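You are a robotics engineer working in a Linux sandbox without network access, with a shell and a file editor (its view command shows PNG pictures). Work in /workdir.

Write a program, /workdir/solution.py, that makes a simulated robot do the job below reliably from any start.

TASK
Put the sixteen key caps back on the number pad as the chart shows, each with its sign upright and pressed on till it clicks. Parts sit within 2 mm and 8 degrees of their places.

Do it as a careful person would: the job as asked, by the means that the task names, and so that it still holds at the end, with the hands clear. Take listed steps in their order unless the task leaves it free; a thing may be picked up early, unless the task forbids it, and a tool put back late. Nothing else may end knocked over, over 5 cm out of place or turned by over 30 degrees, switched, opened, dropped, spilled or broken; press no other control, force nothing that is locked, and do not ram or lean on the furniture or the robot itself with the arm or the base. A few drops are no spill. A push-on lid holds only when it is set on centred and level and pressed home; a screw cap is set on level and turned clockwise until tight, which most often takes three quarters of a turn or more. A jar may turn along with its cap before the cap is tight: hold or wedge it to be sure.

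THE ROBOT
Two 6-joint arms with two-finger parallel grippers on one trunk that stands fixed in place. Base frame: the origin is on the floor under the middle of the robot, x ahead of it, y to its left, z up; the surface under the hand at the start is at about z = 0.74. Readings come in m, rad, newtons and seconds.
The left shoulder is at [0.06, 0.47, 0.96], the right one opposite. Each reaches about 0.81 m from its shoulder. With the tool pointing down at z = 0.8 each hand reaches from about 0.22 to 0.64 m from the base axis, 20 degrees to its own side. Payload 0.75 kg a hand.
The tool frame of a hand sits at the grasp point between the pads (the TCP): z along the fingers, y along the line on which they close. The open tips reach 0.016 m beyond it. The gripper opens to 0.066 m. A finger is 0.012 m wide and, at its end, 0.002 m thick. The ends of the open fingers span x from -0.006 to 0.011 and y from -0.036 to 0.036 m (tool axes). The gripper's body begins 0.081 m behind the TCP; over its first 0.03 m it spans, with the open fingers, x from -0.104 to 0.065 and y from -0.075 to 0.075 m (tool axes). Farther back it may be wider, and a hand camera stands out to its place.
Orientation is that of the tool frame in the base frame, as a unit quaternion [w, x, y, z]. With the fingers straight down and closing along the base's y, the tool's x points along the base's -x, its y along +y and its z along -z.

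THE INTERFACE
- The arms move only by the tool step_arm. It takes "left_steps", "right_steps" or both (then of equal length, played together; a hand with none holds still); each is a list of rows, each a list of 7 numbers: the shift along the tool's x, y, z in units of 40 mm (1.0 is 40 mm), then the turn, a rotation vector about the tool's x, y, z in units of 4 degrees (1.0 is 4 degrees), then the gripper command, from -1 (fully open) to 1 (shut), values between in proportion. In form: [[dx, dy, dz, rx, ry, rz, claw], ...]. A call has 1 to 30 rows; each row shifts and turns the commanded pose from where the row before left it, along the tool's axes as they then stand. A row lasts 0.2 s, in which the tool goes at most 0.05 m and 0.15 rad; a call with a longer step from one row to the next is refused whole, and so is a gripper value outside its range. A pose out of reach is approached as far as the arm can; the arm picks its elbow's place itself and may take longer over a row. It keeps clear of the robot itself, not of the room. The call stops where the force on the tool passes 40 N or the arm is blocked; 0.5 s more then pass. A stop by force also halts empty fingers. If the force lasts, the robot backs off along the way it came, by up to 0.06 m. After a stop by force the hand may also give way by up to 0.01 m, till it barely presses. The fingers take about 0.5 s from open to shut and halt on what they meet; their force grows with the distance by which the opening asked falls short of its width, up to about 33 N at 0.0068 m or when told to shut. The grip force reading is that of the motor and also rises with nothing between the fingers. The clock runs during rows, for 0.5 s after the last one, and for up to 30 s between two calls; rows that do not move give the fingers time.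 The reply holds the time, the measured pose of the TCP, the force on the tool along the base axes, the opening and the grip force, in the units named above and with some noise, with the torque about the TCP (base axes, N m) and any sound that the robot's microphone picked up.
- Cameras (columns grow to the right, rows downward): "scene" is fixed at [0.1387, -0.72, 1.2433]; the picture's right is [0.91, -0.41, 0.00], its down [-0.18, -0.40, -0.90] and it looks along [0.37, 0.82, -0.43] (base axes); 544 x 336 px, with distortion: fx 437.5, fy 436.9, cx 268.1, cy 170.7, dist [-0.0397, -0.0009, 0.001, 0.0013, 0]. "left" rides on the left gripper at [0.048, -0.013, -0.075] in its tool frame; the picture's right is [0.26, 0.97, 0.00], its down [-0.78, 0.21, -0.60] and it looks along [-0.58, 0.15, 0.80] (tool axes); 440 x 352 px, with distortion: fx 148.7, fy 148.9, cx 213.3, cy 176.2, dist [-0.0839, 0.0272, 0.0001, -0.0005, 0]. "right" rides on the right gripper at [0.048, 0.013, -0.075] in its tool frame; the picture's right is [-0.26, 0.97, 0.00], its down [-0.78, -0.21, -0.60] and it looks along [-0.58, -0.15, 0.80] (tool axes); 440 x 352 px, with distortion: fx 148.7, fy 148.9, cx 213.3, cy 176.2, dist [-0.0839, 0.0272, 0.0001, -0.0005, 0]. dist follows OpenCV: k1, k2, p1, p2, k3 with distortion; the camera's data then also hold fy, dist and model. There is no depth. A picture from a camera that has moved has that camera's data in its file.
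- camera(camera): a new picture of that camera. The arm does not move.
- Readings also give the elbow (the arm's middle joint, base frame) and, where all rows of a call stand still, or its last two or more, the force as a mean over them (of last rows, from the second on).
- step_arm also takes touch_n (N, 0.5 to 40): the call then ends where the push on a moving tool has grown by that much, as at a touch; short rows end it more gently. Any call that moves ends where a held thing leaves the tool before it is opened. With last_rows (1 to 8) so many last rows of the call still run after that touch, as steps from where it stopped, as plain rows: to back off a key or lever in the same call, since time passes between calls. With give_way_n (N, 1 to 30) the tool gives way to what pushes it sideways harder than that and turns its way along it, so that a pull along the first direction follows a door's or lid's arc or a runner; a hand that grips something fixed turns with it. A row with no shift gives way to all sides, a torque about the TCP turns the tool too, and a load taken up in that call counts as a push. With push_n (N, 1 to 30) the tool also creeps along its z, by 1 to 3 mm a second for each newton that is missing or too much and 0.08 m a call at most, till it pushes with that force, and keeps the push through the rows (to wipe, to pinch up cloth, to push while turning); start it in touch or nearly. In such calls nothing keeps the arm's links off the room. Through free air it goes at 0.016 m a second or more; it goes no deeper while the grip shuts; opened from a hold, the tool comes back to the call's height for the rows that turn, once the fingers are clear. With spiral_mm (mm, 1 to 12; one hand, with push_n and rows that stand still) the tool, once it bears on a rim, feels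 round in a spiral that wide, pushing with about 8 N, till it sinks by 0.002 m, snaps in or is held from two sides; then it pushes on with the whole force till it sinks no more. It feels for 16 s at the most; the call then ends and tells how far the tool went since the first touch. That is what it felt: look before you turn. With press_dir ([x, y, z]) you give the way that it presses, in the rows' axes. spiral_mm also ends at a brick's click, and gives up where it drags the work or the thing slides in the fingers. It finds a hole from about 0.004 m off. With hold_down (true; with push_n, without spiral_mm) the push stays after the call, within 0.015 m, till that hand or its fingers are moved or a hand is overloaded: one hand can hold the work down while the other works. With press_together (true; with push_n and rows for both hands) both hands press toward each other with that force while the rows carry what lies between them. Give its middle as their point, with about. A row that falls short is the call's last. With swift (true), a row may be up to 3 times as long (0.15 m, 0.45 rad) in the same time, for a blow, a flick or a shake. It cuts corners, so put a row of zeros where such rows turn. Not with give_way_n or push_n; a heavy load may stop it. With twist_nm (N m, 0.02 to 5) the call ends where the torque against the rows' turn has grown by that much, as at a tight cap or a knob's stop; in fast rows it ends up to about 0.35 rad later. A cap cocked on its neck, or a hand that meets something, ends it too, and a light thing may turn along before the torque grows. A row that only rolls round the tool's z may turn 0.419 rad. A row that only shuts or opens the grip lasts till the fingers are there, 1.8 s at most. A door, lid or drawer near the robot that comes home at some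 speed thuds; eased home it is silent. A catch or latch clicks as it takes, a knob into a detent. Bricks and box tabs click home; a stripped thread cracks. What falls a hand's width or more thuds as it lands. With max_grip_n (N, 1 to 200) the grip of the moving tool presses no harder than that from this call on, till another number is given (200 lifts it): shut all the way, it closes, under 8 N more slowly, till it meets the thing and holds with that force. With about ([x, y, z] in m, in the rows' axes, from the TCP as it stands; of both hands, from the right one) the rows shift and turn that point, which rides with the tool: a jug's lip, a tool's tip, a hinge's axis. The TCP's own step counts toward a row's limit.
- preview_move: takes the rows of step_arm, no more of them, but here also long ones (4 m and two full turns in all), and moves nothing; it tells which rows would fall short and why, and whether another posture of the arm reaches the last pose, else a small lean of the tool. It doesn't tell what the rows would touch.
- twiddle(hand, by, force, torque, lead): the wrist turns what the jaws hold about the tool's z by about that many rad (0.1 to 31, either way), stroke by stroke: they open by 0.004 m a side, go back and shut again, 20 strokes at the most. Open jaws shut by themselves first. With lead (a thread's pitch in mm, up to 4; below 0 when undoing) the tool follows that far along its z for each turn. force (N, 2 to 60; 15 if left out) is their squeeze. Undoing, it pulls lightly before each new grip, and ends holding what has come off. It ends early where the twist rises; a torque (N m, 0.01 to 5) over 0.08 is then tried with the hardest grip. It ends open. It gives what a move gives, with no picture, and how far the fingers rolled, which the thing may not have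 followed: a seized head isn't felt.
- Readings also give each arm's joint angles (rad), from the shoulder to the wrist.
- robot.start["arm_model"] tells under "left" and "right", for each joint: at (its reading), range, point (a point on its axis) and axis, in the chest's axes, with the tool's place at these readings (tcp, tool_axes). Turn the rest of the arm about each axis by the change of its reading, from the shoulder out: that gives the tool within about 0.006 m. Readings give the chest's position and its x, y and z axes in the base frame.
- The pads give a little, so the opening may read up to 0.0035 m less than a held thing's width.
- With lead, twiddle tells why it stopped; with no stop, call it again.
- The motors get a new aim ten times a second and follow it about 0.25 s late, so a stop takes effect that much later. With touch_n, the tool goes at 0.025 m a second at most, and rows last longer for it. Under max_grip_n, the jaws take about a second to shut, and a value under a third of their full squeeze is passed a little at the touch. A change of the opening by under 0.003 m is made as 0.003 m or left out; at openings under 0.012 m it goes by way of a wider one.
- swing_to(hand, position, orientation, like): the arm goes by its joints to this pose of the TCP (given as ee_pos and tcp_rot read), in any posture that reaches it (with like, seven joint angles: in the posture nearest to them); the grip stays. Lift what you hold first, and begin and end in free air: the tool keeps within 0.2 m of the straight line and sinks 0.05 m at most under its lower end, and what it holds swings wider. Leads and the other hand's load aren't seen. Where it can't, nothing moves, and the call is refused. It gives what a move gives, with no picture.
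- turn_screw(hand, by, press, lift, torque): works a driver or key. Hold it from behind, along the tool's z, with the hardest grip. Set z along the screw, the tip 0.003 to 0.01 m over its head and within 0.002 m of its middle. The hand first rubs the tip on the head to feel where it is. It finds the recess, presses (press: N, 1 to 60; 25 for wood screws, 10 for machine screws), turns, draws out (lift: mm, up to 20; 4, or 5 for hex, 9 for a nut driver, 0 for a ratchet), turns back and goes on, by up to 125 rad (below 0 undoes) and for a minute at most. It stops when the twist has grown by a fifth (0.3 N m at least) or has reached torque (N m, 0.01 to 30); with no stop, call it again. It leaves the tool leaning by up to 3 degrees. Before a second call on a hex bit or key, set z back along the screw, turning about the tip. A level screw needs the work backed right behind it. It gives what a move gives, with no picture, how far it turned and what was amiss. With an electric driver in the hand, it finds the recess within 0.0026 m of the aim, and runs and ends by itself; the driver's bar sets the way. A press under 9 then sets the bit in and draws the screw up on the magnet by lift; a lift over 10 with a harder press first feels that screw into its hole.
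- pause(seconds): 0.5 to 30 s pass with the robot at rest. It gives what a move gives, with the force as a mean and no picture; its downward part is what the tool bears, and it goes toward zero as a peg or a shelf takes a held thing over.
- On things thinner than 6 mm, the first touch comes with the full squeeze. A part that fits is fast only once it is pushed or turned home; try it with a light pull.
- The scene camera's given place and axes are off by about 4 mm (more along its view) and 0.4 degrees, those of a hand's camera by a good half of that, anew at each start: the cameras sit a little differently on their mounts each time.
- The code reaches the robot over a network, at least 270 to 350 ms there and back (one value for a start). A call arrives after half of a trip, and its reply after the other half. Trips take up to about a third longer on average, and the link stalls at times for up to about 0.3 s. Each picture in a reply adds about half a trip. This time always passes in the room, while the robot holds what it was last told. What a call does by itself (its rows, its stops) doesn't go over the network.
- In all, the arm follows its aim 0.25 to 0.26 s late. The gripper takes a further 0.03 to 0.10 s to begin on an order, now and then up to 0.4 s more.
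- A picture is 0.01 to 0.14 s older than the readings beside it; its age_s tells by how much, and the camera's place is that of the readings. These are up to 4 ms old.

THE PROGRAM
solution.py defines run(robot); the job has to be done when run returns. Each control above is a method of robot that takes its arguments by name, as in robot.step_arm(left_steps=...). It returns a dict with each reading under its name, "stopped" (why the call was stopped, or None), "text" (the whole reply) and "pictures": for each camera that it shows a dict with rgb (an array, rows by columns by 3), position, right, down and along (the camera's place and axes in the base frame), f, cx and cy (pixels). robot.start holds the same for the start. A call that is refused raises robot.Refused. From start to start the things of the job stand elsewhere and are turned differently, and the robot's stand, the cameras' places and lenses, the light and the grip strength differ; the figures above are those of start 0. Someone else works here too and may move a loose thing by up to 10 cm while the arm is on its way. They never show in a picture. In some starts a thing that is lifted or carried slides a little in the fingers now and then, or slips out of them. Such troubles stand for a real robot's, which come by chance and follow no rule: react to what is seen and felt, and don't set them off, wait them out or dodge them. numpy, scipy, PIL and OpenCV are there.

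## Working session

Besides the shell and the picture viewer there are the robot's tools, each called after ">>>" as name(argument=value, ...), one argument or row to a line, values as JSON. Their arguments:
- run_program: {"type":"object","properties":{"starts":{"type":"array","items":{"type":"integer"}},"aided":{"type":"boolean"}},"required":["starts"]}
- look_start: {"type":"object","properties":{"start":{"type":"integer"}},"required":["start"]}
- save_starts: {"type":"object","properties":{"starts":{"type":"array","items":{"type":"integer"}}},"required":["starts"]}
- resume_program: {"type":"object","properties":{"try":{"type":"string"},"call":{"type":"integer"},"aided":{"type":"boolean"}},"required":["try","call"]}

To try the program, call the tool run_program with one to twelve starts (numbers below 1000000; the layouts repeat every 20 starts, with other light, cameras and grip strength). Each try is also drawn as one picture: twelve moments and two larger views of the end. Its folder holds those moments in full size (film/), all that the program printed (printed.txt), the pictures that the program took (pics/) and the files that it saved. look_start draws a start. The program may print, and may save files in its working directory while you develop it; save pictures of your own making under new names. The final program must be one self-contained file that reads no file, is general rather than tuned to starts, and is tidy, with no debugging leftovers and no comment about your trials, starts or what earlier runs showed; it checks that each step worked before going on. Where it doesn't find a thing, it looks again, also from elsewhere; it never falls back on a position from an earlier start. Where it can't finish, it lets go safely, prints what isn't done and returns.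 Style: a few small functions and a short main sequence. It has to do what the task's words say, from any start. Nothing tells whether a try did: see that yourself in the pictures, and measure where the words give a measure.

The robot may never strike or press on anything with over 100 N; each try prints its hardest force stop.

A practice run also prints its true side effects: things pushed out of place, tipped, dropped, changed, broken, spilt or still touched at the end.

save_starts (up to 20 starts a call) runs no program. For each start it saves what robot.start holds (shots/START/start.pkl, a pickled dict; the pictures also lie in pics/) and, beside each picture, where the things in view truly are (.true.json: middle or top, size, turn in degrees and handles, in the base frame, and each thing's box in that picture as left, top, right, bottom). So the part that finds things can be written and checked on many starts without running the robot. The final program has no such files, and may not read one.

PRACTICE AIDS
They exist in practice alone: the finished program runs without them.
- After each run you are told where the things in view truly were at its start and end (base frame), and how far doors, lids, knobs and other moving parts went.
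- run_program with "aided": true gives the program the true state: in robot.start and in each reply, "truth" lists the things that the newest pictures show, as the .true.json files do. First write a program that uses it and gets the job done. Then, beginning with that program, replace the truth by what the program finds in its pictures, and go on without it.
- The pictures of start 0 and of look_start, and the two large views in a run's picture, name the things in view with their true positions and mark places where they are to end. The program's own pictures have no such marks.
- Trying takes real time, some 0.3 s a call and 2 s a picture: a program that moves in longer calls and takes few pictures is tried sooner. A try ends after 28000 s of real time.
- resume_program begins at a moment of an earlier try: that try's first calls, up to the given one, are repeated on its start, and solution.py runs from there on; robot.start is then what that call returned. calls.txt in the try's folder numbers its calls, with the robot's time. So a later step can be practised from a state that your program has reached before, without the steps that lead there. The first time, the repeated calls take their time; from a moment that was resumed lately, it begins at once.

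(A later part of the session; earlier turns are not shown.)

```bash
cd /workdir; cat my/vis.py
```

```text
"""Puts the loose key caps back on the number pad.

Lengths are in mm. Poses are 4 x 4 matrices in the pad's frame: the origin on the mat under the pad's middle,
x toward the Num row, z up. A cap's own frame lies in the middle of its top, with x the way its sign stands.
"""
import functools
import itertools

import cv2
import numpy as np
from numpy.linalg import inv, norm
from scipy.optimize import linear_sum_assignment
from scipy.spatial.transform import Rotation

# The chart: each key's row and column, the keys of double length, and the signs as strokes in tenths of a mm.
CHART = {'Num': (0, 0), '/': (0, 1), '*': (0, 2), '-': (0, 3), '7': (1, 0), '8': (1, 1), '9': (1, 2),
         '+': (1.5, 3), '4': (2, 0), '5': (2, 1), '6': (2, 2), '1': (3, 0), '2': (3, 1), '3': (3, 2),
         'Enter': (3.5, 3), '0': (4, 0.5), 'Del': (4, 2)}
UNITS = {key: (1, 1) for key in CHART} | {'+': (2, 1), 'Enter': (2, 1), '0': (1, 2)}
SIGNS = {
    '/': '-10,-46 9,49',
    '*': '0,17 0,32|-15,20 0,17 15,20|-10,2 0,17 10,2',
    '-': '-7,5 6,5',
    '+': '-35,5 31,4|-2,-30 -2,39',
    '1': '-23,29 3,39 3,-36|-25,-42 28,-41',
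    '2': '-27,26 -15,41 9,42 23,28 16,8 -12,-16 -28,-37 28,-39',
    '3': '-29,23 -12,38 10,38 23,24 12,3 -9,-4|9,-8 22,-15 23,-35 3,-44 -19,-40 -29,-24',
    '4': '32,-21 -36,-18 13,47 15,-46',
    '5': '25,42 -22,41 -25,2 3,9 21,1 24,-27 8,-41 -15,-40 -30,-26',
    '6': '24,32 5,44 -17,36 -26,7 -20,-30 -1,-41 20,-33 25,-7 12,8 -7,6 -19,-1',
    '7': '-31,40 27,39 0,-8 -11,-48',
    '8': '-12,9 -26,17 -23,36 0,44 21,33 19,14 5,4 -22,-4 -29,-30 -4,-43 21,-34 23,-12 9,-2',
    '9': '-26,-27 -6,-40 14,-33 25,-6 20,34 1,45 -22,37 -25,8 -11,-4 7,-3 20,5',
    '0': '-4,47 -22,34 -26,-2 -20,-31 -1,-39 16,-31 23,1 19,33 4,46',
    'Del': '-48,22 -49,-18 -21,-18 -10,3 -22,21 -49,21|24,-6 30,2 13,11 0,-5 12,-18 26,-19|48,29 47,-22',
    'Enter': '-58,0 55,0'}

# Sizes of the parts.
PITCH, CAP_FOOT, CAP_TOP, CAP_HEIGHT = 19.05, 18.0, 14.5, 10.0
PLATE, HOUSING, STEM, SEATED = 12.5, 17.0, 23.1, 29.8
CASE, HOLDER = np.array([103.3, 84.4]), np.array([118.0, 99.0])
MAT_MIDDLE, MAT_SIZE, MAT_HEIGHT = np.array([22, 0]), np.array([264, 480]), 3

# How a block's edges show in a picture: its outline in one of three ways, its top's rim, both, or not at all.
BRIGHT, DARK, RED, TOP, CAP, PLAIN = range(6)
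FACES = np.array([(4, 5, 6, 7), (0, 1, 5, 4), (1, 2, 6, 5), (2, 3, 7, 6), (3, 0, 4, 7), (3, 2, 1, 0)])
BESIDE = np.array([(1, 2, 3, 4), (5, 2, 0, 4), (5, 3, 0, 1), (5, 4, 0, 2), (5, 1, 0, 3), (3, 2, 1, 4)])

# In the tool frame: the fingertips' lowest corner, and hulls round one half of the shut gripper.
TIP = np.array([-1.1, 0, 16])
GRIPPER = [np.array(hull, float) for hull in (
    [(9, 0, 16), (-1, 0, 16), (9, 2, 16), (-1, 2, 16), (20, 0, -35), (20, 22, -35), (-30, 0, -40), (-30, 28, -40)],
    [(24, 0, -45), (24, 26, -45), (20, 0, -35), (20, 22, -35), (25, 0, -60), (25, 40, -60), (-30, 40, -60), (-30, 0, -60)],
    [(-30, 0, -40), (-30, 28, -40), (-30, 60, -75), (-60, 60, -75), (-60, -33, -75), (-40, -33, -75), (20, 40, -75)])]


# ---------------------------------------------------------------- geometry

def frame(at=(0, 0, 0), turn=(0, 0, 0)):
    pose = np.eye(4)
    pose[:3, :3] = turn if np.ndim(turn) == 2 else Rotation.from_rotvec(turn).as_matrix()
    pose[:3, 3] = at
    return pose


def yawed(degrees, at=(0, 0, 0)):
    return frame(at, (0, 0, np.radians(degrees)))


def up(height):
    return frame((0, 0, height))


def twist(pose):
    return np.r_[pose[:3, 3], Rotation.from_matrix(pose[:3, :3]).as_rotvec()]


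def gap(goal, pose):
    return np.r_[(goal - pose)[:3, 3], twist(goal @ inv(pose))[3:]]


def between(start, goal, share):
    step = gap(goal, start) * share
    return frame(start[:3, 3] + step[:3], frame(turn=step[3:])[:3, :3] @ start[:3, :3])


def moved(pose, points):
    return np.asarray(points, float) @ pose[:3, :3].T + pose[:3, 3]


def leaning(at, lean, yaw=0):
    """Hand pose with the fingertips' lowest corner at a point, leaning forward, the camera on the far side."""
    turn = Rotation.from_euler('xyz', (180, -lean, yaw), degrees=True).as_matrix()
    return frame(np.array(at, float) - turn @ TIP, turn)


def raised(hand, height):
    return up(max(0, height - moved(hand, TIP)[2])) @ hand


def heading(pose):
    return np.arctan2(pose[1, 0] - pose[0, 1], pose[0, 0] + pose[1, 1])


def middle(cap):
    return moved(cap, (0, 0, -CAP_HEIGHT / 2))


def seat(key, height=SEATED):
    row, column = CHART[key]
    return frame(((2 - row) * PITCH, (1.5 - column) * PITCH, height))


def on_mat(places, margin=0):
    return (abs(places[..., :2] - MAT_MIDDLE) < MAT_SIZE / 2 - margin).all(-1)


def flipped(cap):
    return cap @ frame((0, 0, -CAP_HEIGHT), (np.pi, 0, 0))


def block(at, low, high, foot, top=None):
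    square = np.array([(1, 1), (-1, 1), (-1, -1), (1, -1)]) / 2
    return np.vstack([np.c_[square * size + at, [z] * 4] for size, z in ((foot, low), (foot if top is None else top, high))])


def cap_block(units):
    extra = (np.array(units) - 1) * PITCH
    return block((0, 0), -CAP_HEIGHT, 0, extra + CAP_FOOT, extra + CAP_TOP)


def pad_blocks(mounted):
    parts = [(block((0, 0), 0, PLATE - 0.1, CASE), PLAIN), (block((0, 0), PLATE - 0.1, PLATE, CASE - 8), BRIGHT)]
    for corner, size in itertools.product(((1, 1), (-1, 1), (-1, -1), (1, -1)), ((5, 17.6), (17.6, 5))):
        parts.append((block((HOLDER - size) / 2 * corner, 0, 4.9, size), BRIGHT))
    for key in CHART:
        at = seat(key)[:2, 3]
        if key in mounted:
            parts.append((moved(seat(key), cap_block(UNITS[key])), TOP))
        else:
            parts += [(block(at, PLATE, HOUSING, 14.1, 11.3), DARK), (block(at, HOUSING, STEM, 5, 5.9), RED)]
    return parts


def finger_blocks(opening):
    return [(np.vstack([block((1.95, side * (opening / 2 + 7.8)), -12, 0, (25.3, 10.55))[:4],
                        block((3.85, side * (opening / 2 + 0.93)), 0, 16, (9.85, 1.86))[4:]]), DARK) for side in (1, -1)]


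# ---------------------------------------------------------------- pictures

class View:
    """A hand camera's picture; place is the camera's pose, and hidden marks what the gripper covers."""

    def __init__(self, picture):
        self.rgb = picture['rgb'].astype(np.float32)
        self.lens = np.array([[picture['f'], 0, picture['cx']], [0, picture['fy'], picture['cy']], [0, 0, 1]])
        self.dist = np.array(picture['dist'], float)
        axes = Rotation.from_matrix(np.array([picture[name] for name in ('right', 'down', 'along')]).T)
        self.place = frame(np.array(picture['position']) * 1000, axes.as_matrix())
        r, g, _ = cv2.split(self.rgb)
        self.layers = {BRIGHT: g, DARK: -g, RED: r - g, TOP: np.maximum(r, g), CAP: np.maximum(r, g)}
        self.hidden = np.zeros(r.shape, np.uint8)

    def pixels(self, points):
        x, y = np.moveaxis(points[..., :2] / np.maximum(points[..., 2:], 5), -1, 0)
        k1, k2, p1, p2, _ = self.dist
        r2 = np.minimum(x * x + y * y, 9)
        gain = 1 + k1 * r2 + k2 * r2 * r2
        bent = np.stack([x * gain + 2 * p1 * x * y + p2 * (r2 + 2 * x * x), y * gain + 2 * p2 * x * y + p1 * (r2 + 2 * y * y)], -1)
        return bent * self.lens.diagonal()[:2] + self.lens[:2, 2]

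    def on_level(self, pixels, height):
        flat = cv2.undistortPointsIter(pixels.reshape(-1, 1, 2), self.lens, self.dist, None, None, (3, 30, 1e-6))[:, 0]
        rays = np.c_[flat, np.ones(len(flat))] @ self.place[:3, :3].T
        return self.place[:3, 3] + rays * ((height - self.place[2, 3]) / np.minimum(rays[:, 2], -1e-3))[:, None]

    def paint(self, canvas, points, value, rim):
        hull = cv2.convexHull(np.round(self.pixels(points)).astype(np.int32))
        cv2.fillConvexPoly(canvas, hull, value)
        cv2.polylines(canvas, [hull], True, value, rim)

    def patch(self, pose, span):
        """The picture resampled on a square in a pose's xy plane (x up, y to the left), and where that is in sight."""
        x, y = np.meshgrid(span[::-1], span[::-1], indexing='ij')
        points = moved(inv(self.place) @ pose, np.stack([x, y, 0 * x], -1))
        pixels = self.pixels(points).astype(np.float32)
        hidden = cv2.remap(self.hidden, pixels, None, cv2.INTER_NEAREST, borderValue=255)
        return sample(self.rgb, pixels), (hidden == 0) & (norm(points[..., :2], axis=-1) < 1.5 * points[..., 2])


def sample(layer, pixels, how=cv2.INTER_CUBIC):
    return cv2.remap(layer, pixels.astype(np.float32), None, how, borderMode=cv2.BORDER_REPLICATE)


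def painting_order(body, corners):
    """Blocks from low and far to high and near, each with the faces that the camera sees; corners are in its frame."""
    quads = corners[:, FACES]
    facing = (np.cross(quads[:, :, 1] - quads[:, :, 0], quads[:, :, 2] - quads[:, :, 1]) * quads[:, :, 0]).sum(-1) < 0
    return [(i, facing[i]) for i in np.lexsort((-norm(corners.mean(1), axis=1), body[:, 4, 2]))]


def visible_edges(view, parts, pose):
    """Points on a body's edges that the camera should see, the edges' ways there, and how they show."""
    body = np.array([corners for corners, _ in parts])
    corners = moved(pose, body)
    pixels, cover, found = view.pixels(corners), np.zeros_like(view.hidden), []
    for rank, (i, facing) in enumerate(painting_order(body, corners)):
        view.paint(cover, corners[i], rank, 3)
        kind = parts[i][1]
        for face, side in itertools.product(np.nonzero(facing[:5])[0], range(4)):
            rim, outline = face == 0 and kind in (TOP, CAP), not facing[BESIDE[face, side]] and kind not in (TOP, PLAIN)
            a, b = FACES[face, side], FACES[face, (side + 1) % 4]
            length = min(norm(pixels[i, a] - pixels[i, b]), 300)
            count = (rim or outline) * int(length / (2.2 if rim or kind != CAP else 4.4))
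            found += [(i, a, b, (1.5 + (length - 3) * (n + 0.5) / count) / length, kind, rank) for n in range(count)]
    i, a, b, share, kinds, ranks = np.array(found).reshape(-1, 6).T
    i, a, b = (index.astype(int) for index in (i, a, b))
    along = body[i, b] - body[i, a]
    points = body[i, a] + share[:, None] * along
    cover = np.pad(np.maximum(cover, view.hidden)[4:-4, 4:-4], 4, constant_values=255)
    u, v = np.round(view.pixels(moved(pose, points))).clip(0, np.array(cover.shape[::-1]) - 1).astype(int).T
    seen = cover[v, u] <= ranks
    return points[seen], (along / norm(along, axis=1, keepdims=True))[seen], kinds[seen]


def inward(view, pose, points, along):
    at = view.pixels(moved(pose, points))
    way = view.pixels(moved(pose, points + 0.1 * along)) - at
    return at, way[:, ::-1] * (1, -1) / norm(way, axis=1, keepdims=True)


def slopes(view, kinds, at, normal, offsets):
    where = at[:, None] + offsets
    out = np.zeros(where.shape[:2])
    for kind in np.unique(kinds):
        own = kinds == kind
        half = 0.6 * normal[own, None]
        out[own] = sample(view.layers[kind], where[own] + half) - sample(view.layers[kind], where[own] - half)
    return out


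def nearest_edges(view, kinds, at, normal, reach):
    steps = np.arange(-reach - 0.5, reach + 0.51, 0.25)
    slope = slopes(view, kinds, at, normal, steps[:, None] * normal[:, None])
    peak = (slope[:, 1:-1] >= slope[:, 2:]) & (slope[:, 1:-1] > slope[:, :-2])
    merit = peak * slope[:, 1:-1] * np.exp(-0.5 * (steps[1:-1] / reach) ** 2)
    best = merit.argmax(1) + 1
    before, top, after = (slope[np.arange(len(at)), best + k] for k in (-1, 0, 1))
    offset = steps[best] + 0.125 * (after - before) / np.maximum(2 * top - before - after, 1e-3)
    return np.clip(offset, -reach - 1, reach + 1), np.clip(merit.max(1) / 30 - 0.15, 0, 1)


def track(view, parts, guess, spread, search=4, least=10):
    """Fit a body's pose to the picture's edges; spread is how far the guess may be off.

    Gives the pose, the share of the edges that fit, and the pose's covariance.
    """
    start = inv(view.place) @ guess
    pose, bloom = start.copy(), 0.0
    nudges = [frame(nudge[:3], nudge[3:]) for nudge in np.eye(6) * 1e-3]
    stiff = 1 / np.r_[spread, 0.3] ** 2
    for reach in (None, 2.5, 2, 1.5, 1.2):
        points, along, kinds = visible_edges(view, parts, pose)
        if len(points) < least:
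            return guess, 0.0, None
        at, normal = inward(view, pose, points, along)
        if reach is None:
            grid = np.mgrid[-search:search + 1, -search:search + 1].reshape(2, -1).T
            merit = np.tanh(slopes(view, kinds, at, normal, grid) / 60).clip(-0.2).sum(0)
            pose[:2, 3] += grid[merit.argmax()] * np.median(moved(pose, points)[:, 2]) / view.lens[0, 0]
            continue
        offset, trust = nearest_edges(view, kinds, at, normal, reach)
        rates = np.array([((view.pixels(moved(pose @ nudge, points)) - at) * normal).sum(1) * 1e3 for nudge in nudges] + [np.ones(len(at))])
        drift, step = np.r_[twist(inv(start) @ pose), 0], np.r_[np.zeros(6), bloom]
        for _ in range(6):
            weight = trust / (1 + ((offset - step @ rates) / (0.3 * reach)) ** 2) / 0.36
            doubt = inv(rates * weight @ rates.T + np.diag(stiff))
            step = doubt @ (rates @ (weight * offset) - stiff * drift)
        pose, bloom = pose @ frame(step[:3], step[3:6]), step[6]
    track.last = (kinds, at, normal, offset - step @ rates, trust, bloom)  #dev
    return view.place @ pose, float(np.mean((abs(offset - step @ rates) < 0.7) & (trust > 0.1))), doubt[:6, :6]


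def find_pad(view, table):
    """Rough pose of the bare pad, from the pattern of its red stems."""
    r, g, b = cv2.split(view.rgb)
    red = cv2.GaussianBlur(r - g - abs(g - b), (0, 0), 1.2)
    red -= cv2.GaussianBlur(red, (0, 0), 4).clip(0)
    _, _, stats, spots = cv2.connectedComponentsWithStats((red > 0.3 * np.sort(red.ravel())[-40]).astype(np.uint8))
    spots = spots[(stats[:, 4] >= 4) & (stats[:, 4] < 250)][:80]
    if len(spots) < 13:
        return None
    seen = view.on_level(spots, table + STEM)[:, :2] @ (1, 1j)
    anchor = seen[(abs(seen[:, None] - seen) < 40).sum(1).argmax()]
    stems = np.array([seat(key, STEM - 1)[:3, 3] for key in SIGNS])
    pattern = stems[:, :2] @ (1, 1j)
    turns = np.outer(np.exp(1j * np.radians(np.arange(0, 360, 4))), np.arange(0.8, 1.25, 0.05)).ravel()
    misses = abs((anchor + turns[:, None, None] * (pattern - pattern[:, None])).reshape(-1, len(stems), 1) - seen)
    best = misses[np.exp(-(misses.min(2) / 4) ** 2).sum(1).argmax()]
    hit = best.min(1) < 5
    if hit.sum() < 13:
        return None
    _, turn, at = cv2.solvePnP(stems[hit], spots[best.argmin(1)[hit]], view.lens, view.dist, flags=cv2.SOLVEPNP_SQPNP)
    return view.place @ frame(at.ravel(), turn.ravel())


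def bright_spots(view):
    """Rough poses and units of the cap-sized bright spots on the mat."""
    span = np.arange(-150, 151)
    image, seen = view.patch(frame((*view.place[:2, 3], 0.7 * CAP_HEIGHT)), span)
    seen[[0, -1]] = seen[:, [0, -1]] = False
    light = image.max(-1).clip(0, 255).astype(np.uint8)
    ground = np.median(light[seen])
    light[~seen] = ground
    bright = (light > 1.3 * np.maximum(cv2.medianBlur(light, 61), 0.8 * ground)).astype(np.uint8)
    cv2.drawContours(bright, cv2.findContours(bright, cv2.RETR_EXTERNAL, cv2.CHAIN_APPROX_SIMPLE)[0], -1, 1, -1)
    bright = cv2.morphologyEx(bright, cv2.MORPH_OPEN, cv2.getStructuringElement(cv2.MORPH_ELLIPSE, (9, 9)))
    count, labels, stats, middles = cv2.connectedComponentsWithStats(bright)
    smooth = cv2.GaussianBlur(light.astype(np.float32), (0, 0), 0.8)
    slope = cv2.Scharr(smooth, -1, 0, 1) + 1j * cv2.Scharr(smooth, -1, 1, 0)
    for label in range(1, count):
        own = (labels == label).astype(np.uint8)
        rim = cv2.morphologyEx(own, cv2.MORPH_GRADIENT, np.ones((5, 5))) > 0
        at = view.place[:2, 3] + span[-1] - middles[label][::-1]
        if 130 < stats[label, 4] < 1200 and seen[rim].all() and (abs(at) > CASE / 2 + 5).any():
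            turn = np.angle((slope[rim] ** 4 / (abs(slope[rim]) + 1) ** 3).sum()) / 4
            sizes = np.ptp((np.argwhere(own) @ (1, 1j) * np.exp(-1j * turn)).view(float).reshape(-1, 2), axis=0)
            yield frame((*at, CAP_HEIGHT), (0, 0, turn)), (1, 1) if sizes.max() < 31 else (2, 1) if sizes[0] > sizes[1] else (1, 2)


def standard(images):
    """Square images as unit vectors, less their mean and their slope."""
    side = images.shape[-1]
    plane = np.linalg.qr(np.c_[np.ones(side * side), np.mgrid[:side, :side].reshape(2, -1).T])[0]
    flat = images.reshape(*images.shape[:-2], -1)
    flat = flat - flat @ plane @ plane.T
    return flat / (norm(flat, axis=-1, keepdims=True) + 1e-9)


@functools.cache
def sign_images(key):
    """A key's sign in its four quarter turns, each from sharp to blurred."""
    span = np.arange(-17, 18) / 3
    lines = [[complex(*map(int, point.split(','))) / 10 for point in line.split()] for line in SIGNS[key].split('|')]
    dots = np.concatenate([np.linspace(a, b, round(abs(b - a) * 8), endpoint=False) for line in lines for a, b in zip(line, line[1:])])
    far = abs((span - 1j * span[:, None])[..., None] - dots)
    drawn = [np.exp(-0.5 * (far / blur) ** 2).sum(-1) for blur in (0.55, 0.8, 1.05)]
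    return standard(np.array([[np.rot90(image, quarter) for image in drawn] for quarter in range(4)]))


def read_sign(view, pose, units):
    """How well a cap's top shows each key's sign (rows) in each quarter turn (columns), up to 1; None if it is hidden."""
    image, seen = view.patch(pose, np.arange(-19, 20) / 3)
    if seen.mean() < 0.95:
        return None
    shifted = standard(np.lib.stride_tricks.sliding_window_view(-image[..., 1], (35, 35))).reshape(25, -1)
    fitting = [[UNITS[key] == units[::(-1) ** quarter] for quarter in range(4)] for key in SIGNS]
    return np.where(fitting, [(sign_images(key) @ shifted.T).max((1, 2)) for key in SIGNS], -1)


def read_socket(view, pose):
    """How well a cap's face shows the dark square of the socket that is on its underside, up to 1."""
    square = cv2.GaussianBlur(np.pad(np.ones((22, 22), np.float32), 5), (0, 0), 2)
    return cv2.matchTemplate(-view.patch(pose, np.arange(-21, 22) / 3)[0][..., 1], square, cv2.TM_CCOEFF_NORMED).max()
```

```bash
cd /workdir; cat my/stray.py my/arm.py my/spy.py
```

```text
# ---------------------------------------------------------------- a cap that lies askew

TONES = np.array([(0.3, 0.5, 0.2), (1.5, -1.5, 0), (1, 1, -2)])  # lightness, redness and yellowness, from log colours
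FAR, NS, GRAV, DK, OCC, RING, DEV, MARK, TALL = 0.5, 5, 3.0, 0.1, 0.05, 1.0, 1.0, 25, 1.5


def misfit(view, parts):
    """Compare a picture with the known parts. Gives, for each pixel: its tones, how far they are from
    the expected ones (shadows hardly count), and the height of what it should show."""
    body = np.array([corners for corners, _ in parts])
    corners = moved(inv(view.place), body)
    ground = view.on_level(np.indices(view.hidden.shape, np.float32)[::-1].transpose(1, 2, 0).copy(), 0)
    labels = on_mat(ground).reshape(view.hidden.shape).astype(np.float32)
    heights = (labels - 1) * MAT_HEIGHT
    for i, facing in painting_order(body, corners):
        for face in np.nonzero(facing)[0]:
            view.paint(labels, corners[i, FACES[face]], int(6 * (parts[i][1] if parts[i][1] in (DARK, RED) else 6 + i) + face), 1)
            view.paint(heights, corners[i, FACES[face]], body[i, FACES[face], 2].mean(), 1)
    hidden = np.pad(view.hidden[2:-2, 2:-2], 2, constant_values=255) > 0
    labels[hidden], heights[hidden] = -1, 999
    tones = (np.log(cv2.GaussianBlur(view.rgb, (0, 0), 0.6) + 25) @ TONES.T).astype(np.float32)
    expected = np.zeros_like(tones)
    for label in np.unique(labels):
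        expected[labels == label] = np.median(tones[labels == label], axis=0)
    mat = np.median(tones[labels == labels[(labels == 0) | (labels == 1)].max()], axis=0)
    excess = np.where(hidden[..., None], 0, tones - expected)
    expected += (cv2.medianBlur((excess * 100 + 128).clip(0, 255).astype(np.uint8), 55) - 128.0) / 100
    expected = cv2.GaussianBlur(expected, (0, 0), 0.8)
    beyond = tones - np.clip(tones, cv2.erode(expected, None), cv2.dilate(expected, None))
    beyond[..., 0] *= np.where(beyond[..., 0] < 0, DK, 1)
    return np.dstack([tones - mat, abs(beyond).max(-1).clip(0, FAR), heights])


class Fitter:
    """Rates poses of a key's cap by how much better they explain some pictures than the known parts alone."""

    def __init__(self, views, parts, key):
        self.key, self.clues = key, [(view, misfit(view, parts)) for view in views]
        quads = (cap_block(UNITS[key]) + (0, 0, CAP_HEIGHT / 2))[FACES]
        shares = (np.arange(NS) + 0.5) / NS
        rows = quads[:, None, :2] + shares[:, None, None] * (quads[:, None, :1:-1] - quads[:, None, :2])
        self.points = (rows[:, :, :1] + shares[:, None] * (rows[:, :, 1:] - rows[:, :, :1])).reshape(6, -1, 3)
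        self.areas = np.cross(quads[:, 2] - quads[:, 0], quads[:, 3] - quads[:, 1]) / 2
        self.ring = (norm(quads[5, 0]) + 4) * np.array([(np.cos(angle), np.sin(angle), 0) for angle in np.arange(20) * np.pi / 10])
        self.marked = abs(self.points[..., :2]).max(-1) < 4.5
        self.hull = np.vstack([*self.points, *quads[[0, 5]]])
        self.relief = (on_mat(np.indices((800, 800)).transpose(1, 2, 0) - 400) - np.float32(1)) * MAT_HEIGHT
        for corners, _ in sorted(parts, key=lambda part: part[0][4, 2]):
            cv2.fillConvexPoly(self.relief, np.round(corners[4:, 1::-1] + 400).astype(np.int32), corners[4, 2])

    def rate(self, states):
        """Each state is x, y, a height over what the cap rests on, and a rotation vector. Gives ratings and middles."""
        turns = Rotation.from_rotvec(states[:, 3:]).as_matrix().transpose(0, 2, 1)
        hull = self.hull @ turns + states[:, None, :3] * (1, 1, 0)
        ground = self.relief[tuple(np.round(hull[..., :2] + 400).astype(int).clip(0, 799).transpose(2, 0, 1))]
        middles = np.c_[states[:, :2], (ground - hull[..., 2]).max(1) + states[:, 2]]
        points = (self.points.reshape(-1, 3) @ turns + middles[:, None]).astype(np.float32)
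        areas, rating = self.areas @ turns, 0
        darkest = 0.5 * areas[..., 2] / norm(areas, axis=-1) - 0.3
        for view, clue in self.clues:
            seen, around = (sample(clue, view.pixels(moved(inv(view.place), where)), cv2.INTER_LINEAR) for where in (points, middles[:, None] + self.ring))
            seen, sight = seen.reshape(len(states), 6, -1, 5), view.place[:3, 3] - middles
            facing = (areas @ (sight / norm(sight, axis=1, keepdims=True))[..., None]).clip(0)
            weights = facing * (points[..., 2].reshape(len(states), 6, -1) > seen[..., 4] - 2) / NS ** 2
            plain = weights * ~self.marked
            mean = (plain[..., None] * seen[..., :3]).sum(2) / (plain.sum(2)[..., None] + 1e-9)
            mean[..., 0] = np.maximum(mean[..., 0], darkest)
            uneven = DEV * abs(seen[..., :3] - mean[:, :, None]).max(-1).clip(0, FAR)
            clutter = RING * np.average(around[..., 3], axis=1, weights=(around[..., 4] < 500) + 0.01)
            rating += (weights * (seen[..., 3] - OCC - clutter[:, None, None]) - plain * uneven).sum((1, 2))
        return rating / len(self.clues) - TALL * (middles[:, 2] - ground.max(1) - CAP_HEIGHT / 2).clip(0) - GRAV * abs(states[:, 2]), middles

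    def improve(self, states, scales, rng):
        for scale in scales:
            steps = rng.normal(size=(len(states), 40, 6)) * (3, 3, 1, 0.5, 0.5, 0.5) * scale * np.linspace(0, 1, 40)[:, None]
            steps, tried = steps.reshape(-1, 6), np.repeat(states, 40, axis=0)
            tried = np.c_[tried[:, :3] + steps[:, :3], (Rotation.from_rotvec(steps[:, 3:]) * Rotation.from_rotvec(tried[:, 3:])).as_rotvec()]
            states = tried[self.rate(tried)[0].reshape(-1, 40).argmax(1) + np.arange(0, len(tried), 40)]
        return states[np.argsort(-self.rate(states)[0])]

    def marks(self, pose):
        """How well the pictures show the sign and the socket where a cap at this pose has them."""
        total = 0
        for (view, _), (face, on_top) in itertools.product(self.clues, ((pose, True), (flipped(pose), False))):
            sight = (view.place - face)[:3, 3]
            scores = read_sign(view, face, UNITS[self.key])
            if scores is not None:
                score = scores[list(SIGNS).index(self.key)].max() if on_top else read_socket(view, face)
                total += (score - 0.55) * max(0, face[:3, 2] @ sight / norm(sight) - 0.2)
        return total / len(self.clues)

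    def search(self, centre, reach):
        """The best pose within reach of a place, and its rating."""
        rng = np.random.default_rng(0)
        states = np.c_[centre + rng.uniform(-reach, reach, (8000, 2)), np.zeros(8000), Rotation.random(8000, rng).as_rotvec()]
        states = self.improve(states[np.argsort(-self.rate(states)[0])[:30]], np.geomspace(3, 0.5, 8), rng)[:12]
        upturned = Rotation.from_rotvec(states[:, 3:]) * Rotation.from_rotvec((np.pi, 0, 0))
        states = self.improve(np.vstack([states, np.c_[states[:, :3], upturned.as_rotvec()]]), np.geomspace(0.8, 0.06, 12), rng)
        ratings, middles = self.rate(states)
        poses = [frame(at, state[3:]) @ up(CAP_HEIGHT / 2) for at, state in zip(middles, states)]
        ratings += MARK * np.array([self.marks(pose) for pose in poses])
        self.all = sorted(zip(ratings, poses), key=lambda x: -x[0])  #dev
        return poses[ratings.argmax()], ratings.max()


# ---------------------------------------------------------------- the arms

POSTURE = np.array([0.8, 0.7, 1.3, -0.4, 0.8, -2.1])  # joints of a hand that leans forward with its camera ahead
STIFFNESS = np.array([100, 280, 200, 50, 90, 10])  # N m per rad
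READY = np.array([3, 12, 2.5, 6, 8, 8]) / 1000  # how readily each joint makes a small correction, rad
TABLE = 745  # rough height of the mat in the base frame
TRAVEL, HIGH = 44, 60  # height of the fingertips between places, and while a cap may lie on top of others
QJ, QP, QY, KD, FLOOR = 0.001, 0.3, 0.002, 4, np.array([0.15, 0.15, 0.3, 0.004, 0.004, 0.002])


class Trouble(Exception):
    """A step did not work out."""


class Arm:
    """One arm, moved in the pad's frame. Pictures of the pad keep its joints' zero offsets up to date."""

    def __init__(self, robot, side):
        self.robot, self.side = robot, side
        model = robot.start['arm_model'][side]
        chest = frame(np.array(robot.start['chest position']) * 1000, np.array(robot.start['chest axes']).T)
        self.used = np.any(model['axis'], axis=1)
        axes = np.array(model['axis'])[self.used] @ chest[:3, :3].T
        self.axes, self.points = axes / norm(axes, axis=1, keepdims=True), moved(chest, np.array(model['point'])[self.used] * 1000)
        self.rest, self.limits = np.array(model['at'])[self.used], np.array(model['range'])[self.used]
        self.rest_pose = chest @ frame(np.array(model['tcp']) * 1000, Rotation.from_matrix(np.array(model['tool_axes']).T).as_matrix())
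        self.offsets, self.pad = np.zeros(6), np.eye(4)
        self.doubt = np.diag(np.r_[0.015, 0.01, 0.01, 0.04, 0.04, 0.06, 30, 30, 10, 0.3] ** 2)
        self.aim, self.claw, self.clicked, self.looks = None, -1.0, False, 0
        self.mount, self.camera = np.eye(4), None
        self.take(robot.start)

    def chain(self, joints):
        """The tool's pose in the base frame at these joint angles, and its Jacobian."""
        pose, axes, points = np.eye(4), [], []
        for axis, point, angle in zip(self.axes, self.points, joints - self.rest):
            axes.append(pose[:3, :3] @ axis)
            points.append(moved(pose, point))
            turn = cv2.Rodrigues(axis * angle)[0]
            pose = pose @ frame(point - turn @ point, turn)
        pose = pose @ self.rest_pose
        return pose, np.hstack([np.cross(axes, pose[:3, 3] - points), axes]).T

    def joints_for(self, goal, near):
        joints = near + self.offsets
        for _ in range(40):
            pose, jacobian = self.chain(joints)
            step = np.linalg.lstsq(jacobian, gap(self.pad @ goal, pose), rcond=None)[0]
            joints = joints + step * np.r_[[min(1, 0.3 / (abs(step[:5]).max() + 1e-9))] * 5, 1]
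            if abs(step).max() < 1e-4:
                if joints[4] < 0:
                    joints += (0, 0, 0, np.pi, -2 * joints[4], np.pi)
                return (joints - self.offsets + np.pi) % (2 * np.pi) - np.pi
        raise Trouble('a pose is out of reach')

    def reaches(self, *goals):
        """Whether the arm gets to these poses with room to spare, neither stretched out nor with a straight wrist."""
        try:
            joints = np.array([self.joints_for(goal, POSTURE) for goal in goals])
        except Trouble:
            return False
        least = np.maximum(self.limits[:, 0] + 0.1, (-9, -9, 0.5, -1.7, 0.2, -9))
        most = np.minimum(self.limits[:, 1] - 0.06, (9, 9, 9, 1.7, 9, 9))
        return bool(((least < joints) & (joints < most)).all())

    def pose_at(self, joints):
        return inv(self.pad) @ self.chain(joints + self.offsets)[0]

    @property
    def pose(self):
        return self.pose_at(self.joints)

    @property
    def tip(self):
        return moved(self.pose, TIP)

    def fuse(self, joints, read):
        """Sharpen the coarse readings of the joints with the reading of the tool's pose."""
        pose, jacobian = self.chain(joints)
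        weights = 1 / np.array([0.1, 0.1, 0.1, 0.001, 0.001, 0.001]) ** 2
        self.joints = joints + np.linalg.solve(jacobian.T * weights @ jacobian + np.eye(6) / 0.0008 ** 2, jacobian.T @ (weights * gap(read, pose)))

    def take(self, reply, may_stop=False):
        w, x, y, z = reply[self.side + '_tcp_rot']
        self.read = frame(np.array(reply[self.side + '_ee_pos']) * 1000, Rotation.from_quat((x, y, z, w)).as_matrix())
        self.fuse(np.array(reply[self.side + '_joint angles'])[self.used], self.read)
        self.opening = reply[self.side + '_opening'] * 1000
        self.force = reply[self.side + '_contact_force'][2]  #dev
        self.clicked |= any(sound in str(reply.get('heard')) for sound in ('snap', 'click'))
        if reply.get('stopped'):
            self.aim = None
            if not may_stop:
                raise Trouble(reply['stopped'])

    def ahead(self, joints, way):
        """The joints' aims that bring them to rest at these angles, against gravity and friction, coming this way."""
        lever = -self.chain(joints)[1][2, 1]
        rising, falling = np.array([(-4.5, 8.5, 0, -0.5, -2, -6), (4.5, 5 + 0.053 * lever, 18, 6, 4, 6)]) / 1000
        return joints - (rising + falling) / 2 - way * (rising - falling) / 2

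    def swing(self, joints, may_stop=False):
        aim = self.chain(joints)[0]
        x, y, z, w = Rotation.from_matrix(aim[:3, :3]).as_quat()
        reply = self.robot.swing_to(hand=self.side, position=(aim[:3, 3] / 1000).tolist(), orientation=[w, x, y, z],
                                    like=np.insert(joints, np.argmin(self.used), 0).tolist())
        self.aim = joints
        self.take(reply, may_stop)

    def send(self, *aims, **options):
        if self.aim is None:
            self.swing(self.ahead(self.joints, 0))
        rows, last = [], self.chain(self.aim)[0]
        for aim in aims:
            start, goal = last, self.chain(aim)[0]
            parts = int(max(norm(gap(goal, start)[:3]) / 48, norm(gap(goal, start)[3:]) / 0.14)) + 1
            for part in range(parts):
                reached = between(start, goal, (part + 1) / parts)
                step, last = twist(inv(last) @ reached), reached
                rows.append([*(step[:3] / 40).tolist(), *(np.degrees(step[3:]) / 4).tolist(), self.claw])
        self.aim = aims[-1]
        for first in range(0, len(rows), 30):
            self.take(self.robot.step_arm(**{self.side + '_steps': rows[first:first + 30]}, **options))

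    def go(self, *goals, newtons=0):
        """Move along straight lines through these poses, slowing toward each."""
        start, joints, aims = self.pose, self.joints, []
        for goal in goals:
            first, way = joints, self.joints_for(goal, POSTURE) - joints
            count = int(max(norm(gap(goal, start)[:3]) / 25, abs(way).max() / 0.1)) + 2
            for share in np.sin(np.linspace(0, np.pi / 2, count + 1)[1:]):
                pose = frame(between(start, goal, share)[:3, 3], self.pose_at(first + share * way)[:3, :3])
                last, joints = joints, self.joints_for(pose, first + share * way)
                aims.append(self.ahead(joints, np.sign(joints - last) * np.clip(abs(joints - first) / 0.0015, 0, 1)))
            start = goal
        self.send(*aims, *[aims[-1] + self.bearing(newtons)] * bool(newtons))
        note('go', self.side, miss=gap(goal, self.pose)[:3], dq=(joints - first) * 1000, err=(self.joints - joints) * 1000, lag=(self.joints - self.aim) * 1000, q=joints)  #dev

    def correction(self, goal, point):
        """Aims for a small move that puts a point of the tool where the goal has it, sparing the joints that stick most."""
        pose, jacobian = self.chain(self.joints + self.offsets)
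        goal = self.pad @ goal
        jacobian[:3] += np.cross(jacobian[3:].T, pose[:3, :3] @ point).T
        error = np.r_[moved(goal, point) - moved(pose, point), gap(goal, pose)[3:]]
        weights = 1 / np.array([0.1, 0.1, 0.2, 0.012, 0.012, 0.012]) ** 2
        step = np.linalg.solve(jacobian.T * weights @ jacobian + np.diag(READY ** -2), jacobian.T @ (weights * error))
        way = np.where(abs(step) > 0.0005, np.sign(step), 0)
        aim = self.ahead(self.joints + step, way)
        self.step = step  #dev
        return np.where(way * (self.aim + step - aim) > 0, self.aim + step, aim)

    def settle(self, goal, point, slack):
        """Correct in free air till a point of the tool is within the slack (x, y, z) of where the goal has it."""
        for _ in range(8):
            if norm((moved(goal, point) - moved(self.pose, point)) / slack) < 1:
                return
            before = self.joints  #dev
            self.swing(self.correction(goal, point))
            note('go', 'nudge', miss=moved(goal, point) - moved(self.pose, point), dq=self.step * 1000, err=(self.joints - before - self.step) * 1000, lag=(self.joints - self.aim) * 1000, q=self.joints)  #dev

    def bearing(self, newtons):
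        """How much farther the joints must aim to bear straight down with this force."""
        return -self.chain(self.joints)[1][2] * newtons / 1000 / STIFFNESS

    def press(self, newtons, search):
        """Press straight down, feeling round so many mm for a way in, then ease off; True if it has clicked."""
        jacobian, self.clicked = self.chain(self.joints)[1][:3], False
        way = jacobian @ self.bearing(1) * (0.7, 0.7, 1)
        self.take(self.robot.step_arm(**{self.side + '_steps': [[0] * 6 + [self.claw]] * 2}, push_n=newtons, spiral_mm=search,
                                      press_dir=(way / norm(way) @ self.read[:3, :3]).tolist()), may_stop=True)
        if not self.clicked:
            note('harder')  #dev
            self.swing(self.ahead(self.joints, np.sign(self.bearing(1))) + self.bearing(newtons), may_stop=True)
        self.swing(self.ahead(self.joints, 0), may_stop=True)
        return self.clicked

    def jaws(self, opening, now=True, **options):
        self.claw = float(np.clip(1 - opening / 33, -1, 1))
        if now:
            self.send(self.ahead(self.joints, 0), **options)

    def picture(self):
        reply = self.robot.camera(camera=self.side)
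        view = View(reply['pictures'][self.side])
        self.looks += 1
        self.mount = between(self.mount, inv(self.read) @ view.place, 1 / self.looks)
        self.fuse(self.joints, view.place @ inv(self.mount))
        view.place = self.pose @ (self.mount if self.camera is None else self.camera)
        return view

    def rates(self, point):
        """How a pose of the hand at this point changes with the joints' zero offsets and with the pad's place."""
        pose, jacobian = self.chain(self.joints + self.offsets)
        jacobian[:3] += np.cross(jacobian[3:].T, moved(self.pad, point) - pose[:3, 3]).T
        shift = np.vstack([np.c_[np.eye(3), np.cross((0, 0, 1), point)], np.diag((0, 0, 0, 1))[1:]])
        return np.hstack([np.kron(np.eye(2), self.pad[:3, :3].T) @ jacobian, -shift])

    def update(self, rates, error, doubt):
        """A Kalman step for the joints' zero offsets and the pad's place."""
        self.doubt += np.diag(np.r_[[QJ] * 6, [QP] * 3, QY] ** 2)
        gain = self.doubt @ rates.T @ inv(rates @ self.doubt @ rates.T + doubt)
        change = gain @ error
        self.doubt -= gain @ rates @ self.doubt
        self.offsets += change[:6]
        self.pad = self.pad @ frame(change[6:9], (0, 0, change[9]))

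    def learn(self, view, pad, doubt):
        self.update(self.rates(np.zeros(3)), -twist(pad), KD * doubt + np.diag(FLOOR ** 2))
        view.place = self.pose @ self.camera

    def touched(self, height):
        """Take bearings from the fingertips resting on a level of this height."""
        note('touch', tip=self.tip, F=self.force)  #dev
        self.update(self.rates(self.tip)[2:3], [height - self.tip[2]], 0.1 ** 2)

    def look(self, mounted, held=None):
        """Take a picture, mark what the gripper and the held cap hide, and take bearings from the pad."""
        view = self.picture()
        for hull, side in itertools.product(GRIPPER, (1, -1)):
            view.paint(view.hidden, moved(inv(self.camera), (hull + (0, self.opening / 2, 0)) * (1, side, 1)), 255, 3)
        if held is not None:
            view.paint(view.hidden, moved(inv(self.camera), held), 255, 7)
        pad, fit, doubt = track(view, pad_blocks(mounted), np.eye(4), (4, 4, 3, 0.02, 0.02, 0.02), search=5, least=60)
        note('pad', quiet=True, d=deg(twist(pad)), fit=fit, n=len(track.last[0]))  #dev
        if fit > 0.6:
            self.learn(view, pad, doubt)
        LOG.append(('view', self.side, dict(place=view.place, camera=self.camera, opening=self.opening, mounted=set(mounted), held=held, q=fit)))  #dev
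        return view

    def park(self):
        side = np.sign(self.points[0, 1])
        goal = inv(self.pad) @ leaning((370, 270 * side, TABLE + 130), 5)
        if self.camera is None:
            self.swing(self.joints_for(goal, POSTURE))
        elif norm(gap(goal, self.pose)[:3]) > 30:
            self.go(raised(self.pose, HIGH), goal)

    def calibrate(self):
        """Find where the camera sits, from the fingers in its picture, then find the pad."""
        side, fingers = np.sign(self.points[0, 1]), 0
        for x, y, z in ((370, 60, 140), (330, 120, 130), (400, 0, 170), (340, 200, 150), (430, 100, 190), (400, -60, 120)):
            self.swing(self.joints_for(leaning((x, y * side, TABLE + z), 25), POSTURE))
            view = self.picture()
            dark, view.layers[DARK] = view.layers[DARK], -view.rgb[..., 0] - view.rgb[..., 1]
            tool, fit, _ = track(view, finger_blocks(self.opening), self.pose, (3, 3, 3, 0.003, 0.003, 0.003), search=8)
            if fit > fingers:
                fingers, self.camera = fit, inv(tool) @ view.place
            note('fingers', d=deg(twist(inv(self.pose) @ tool)), fit=fit)  #dev
            view.place, view.layers[DARK] = self.pose @ self.camera, dark
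            pad = find_pad(view, TABLE) if fingers > 0.8 else None
            if pad is not None:
                pad, fit, doubt = track(view, pad_blocks({'Num'}), pad, (10, 10, 8, 0.05, 0.05, 0.05), search=6)
                note('pad', w=deg(twist(pad)), fit=fit)  #dev
                if fit > 0.7:
                    self.pad = frame(pad[:3, 3], (0, 0, twist(pad)[5]))
                    return self.learn(view, inv(self.pad) @ pad, doubt)
        self.camera = None
        raise Trouble(f'the {self.side} hand does not find the pad')


import pickle as _pickle, time as _time
np.set_printoptions(precision=2, suppress=True, linewidth=200)
LOG = []
KEYS = list(SIGNS)
RNG = np.random.default_rng(5)


def note(*words, quiet=False, **values):
    LOG.append(('note', words, values))
    if words[0] != 'go' and not quiet:
        with open('notes.txt', 'a') as f:
            print('[%d]' % Spy.calls, *words, *(f'{k}={np.round(v, 2) if not isinstance(v, (str, type(None), bool)) else v}' for k, v in values.items()), file=f)


def deg(x):
    return np.r_[x[:3], np.degrees(x[3:])]


class Spy:
    calls = 0

    def __init__(self, robot):
        self.robot, self.start, self.Refused = robot, robot.start, robot.Refused
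        LOG.append(('start', {}, self.strip(robot.start)))

    def strip(self, reply):
        out = dict(reply)
        out['pictures'] = {c: {**p, 'rgb': cv2.imencode('.png', p['rgb'])[1]} for c, p in reply['pictures'].items()}
        return out

    def __getattr__(self, name):
        def call(**args):
            try:
                reply = getattr(self.robot, name)(**args)
            except self.Refused as e:
                note('REFUSED', name, str(e))
                raise
            Spy.calls += 1
            LOG.append((name, args, self.strip(reply)))
            extra = {k: v for k, v in reply.items() if not k.startswith(('left', 'right', 'chest', 'time', 'text', 'pictures', 'taken', 'truth')) and v}
            if extra.get('heard', 'snap') != 'snap' or extra.get('stopped') and 'it sank and bears' not in extra['stopped']:
                note('REPLY', name, str(extra.get('heard')), str(extra.get('stopped')))
            return reply
        return call


def run(robot):
    t0 = _time.time()
    try:
        global RNG
        RNG = np.random.default_rng(int(robot.start['pictures']['right']['rgb'].sum()))
        main(Spy(robot))
    finally:
        _pickle.dump(LOG, open('log.pkl', 'wb'))
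        print('real', round(_time.time() - t0), 'cpu', round(_time.process_time()))


DROP, DROPPED = 0.0, set()


def maybe_drop(job, grip, goal):
    if grip.key in DROPPED or RNG.random() >= DROP:
        return
    DROPPED.add(grip.key)
    arm = grip.arm
    start, goal = raised(arm.pose, TRAVEL), raised(goal, TRAVEL)
    share = RNG.uniform(0.35, 1.0)
    mid = between(start, goal, share)
    way = (goal - start)[:3, 3] / max(1, norm((goal - start)[:3, 3]))
    speed = RNG.uniform(0, 16)
    if not arm.reaches(frame(-way * 3 * speed) @ mid, mid, frame(way * 2 * speed) @ mid):
        speed = 0
    arm.go(frame(-way * 3 * speed) @ mid)
    step = (arm.pose[:3, :3].T @ way * speed / 40).tolist()
    rows = [[*step, 0, 0, 0, 1.0]] * 2 + [[*step, 0, 0, 0, -1.0]] * 3
    arm.claw = -1.0
    arm.take(arm.robot.step_arm(**{arm.side + '_steps': rows}), may_stop=True)
    arm.aim = None
    note('DROP', grip.key, at=moved(mid, TIP), speed=speed * 5)
    raise Trouble('dropped on purpose')
```

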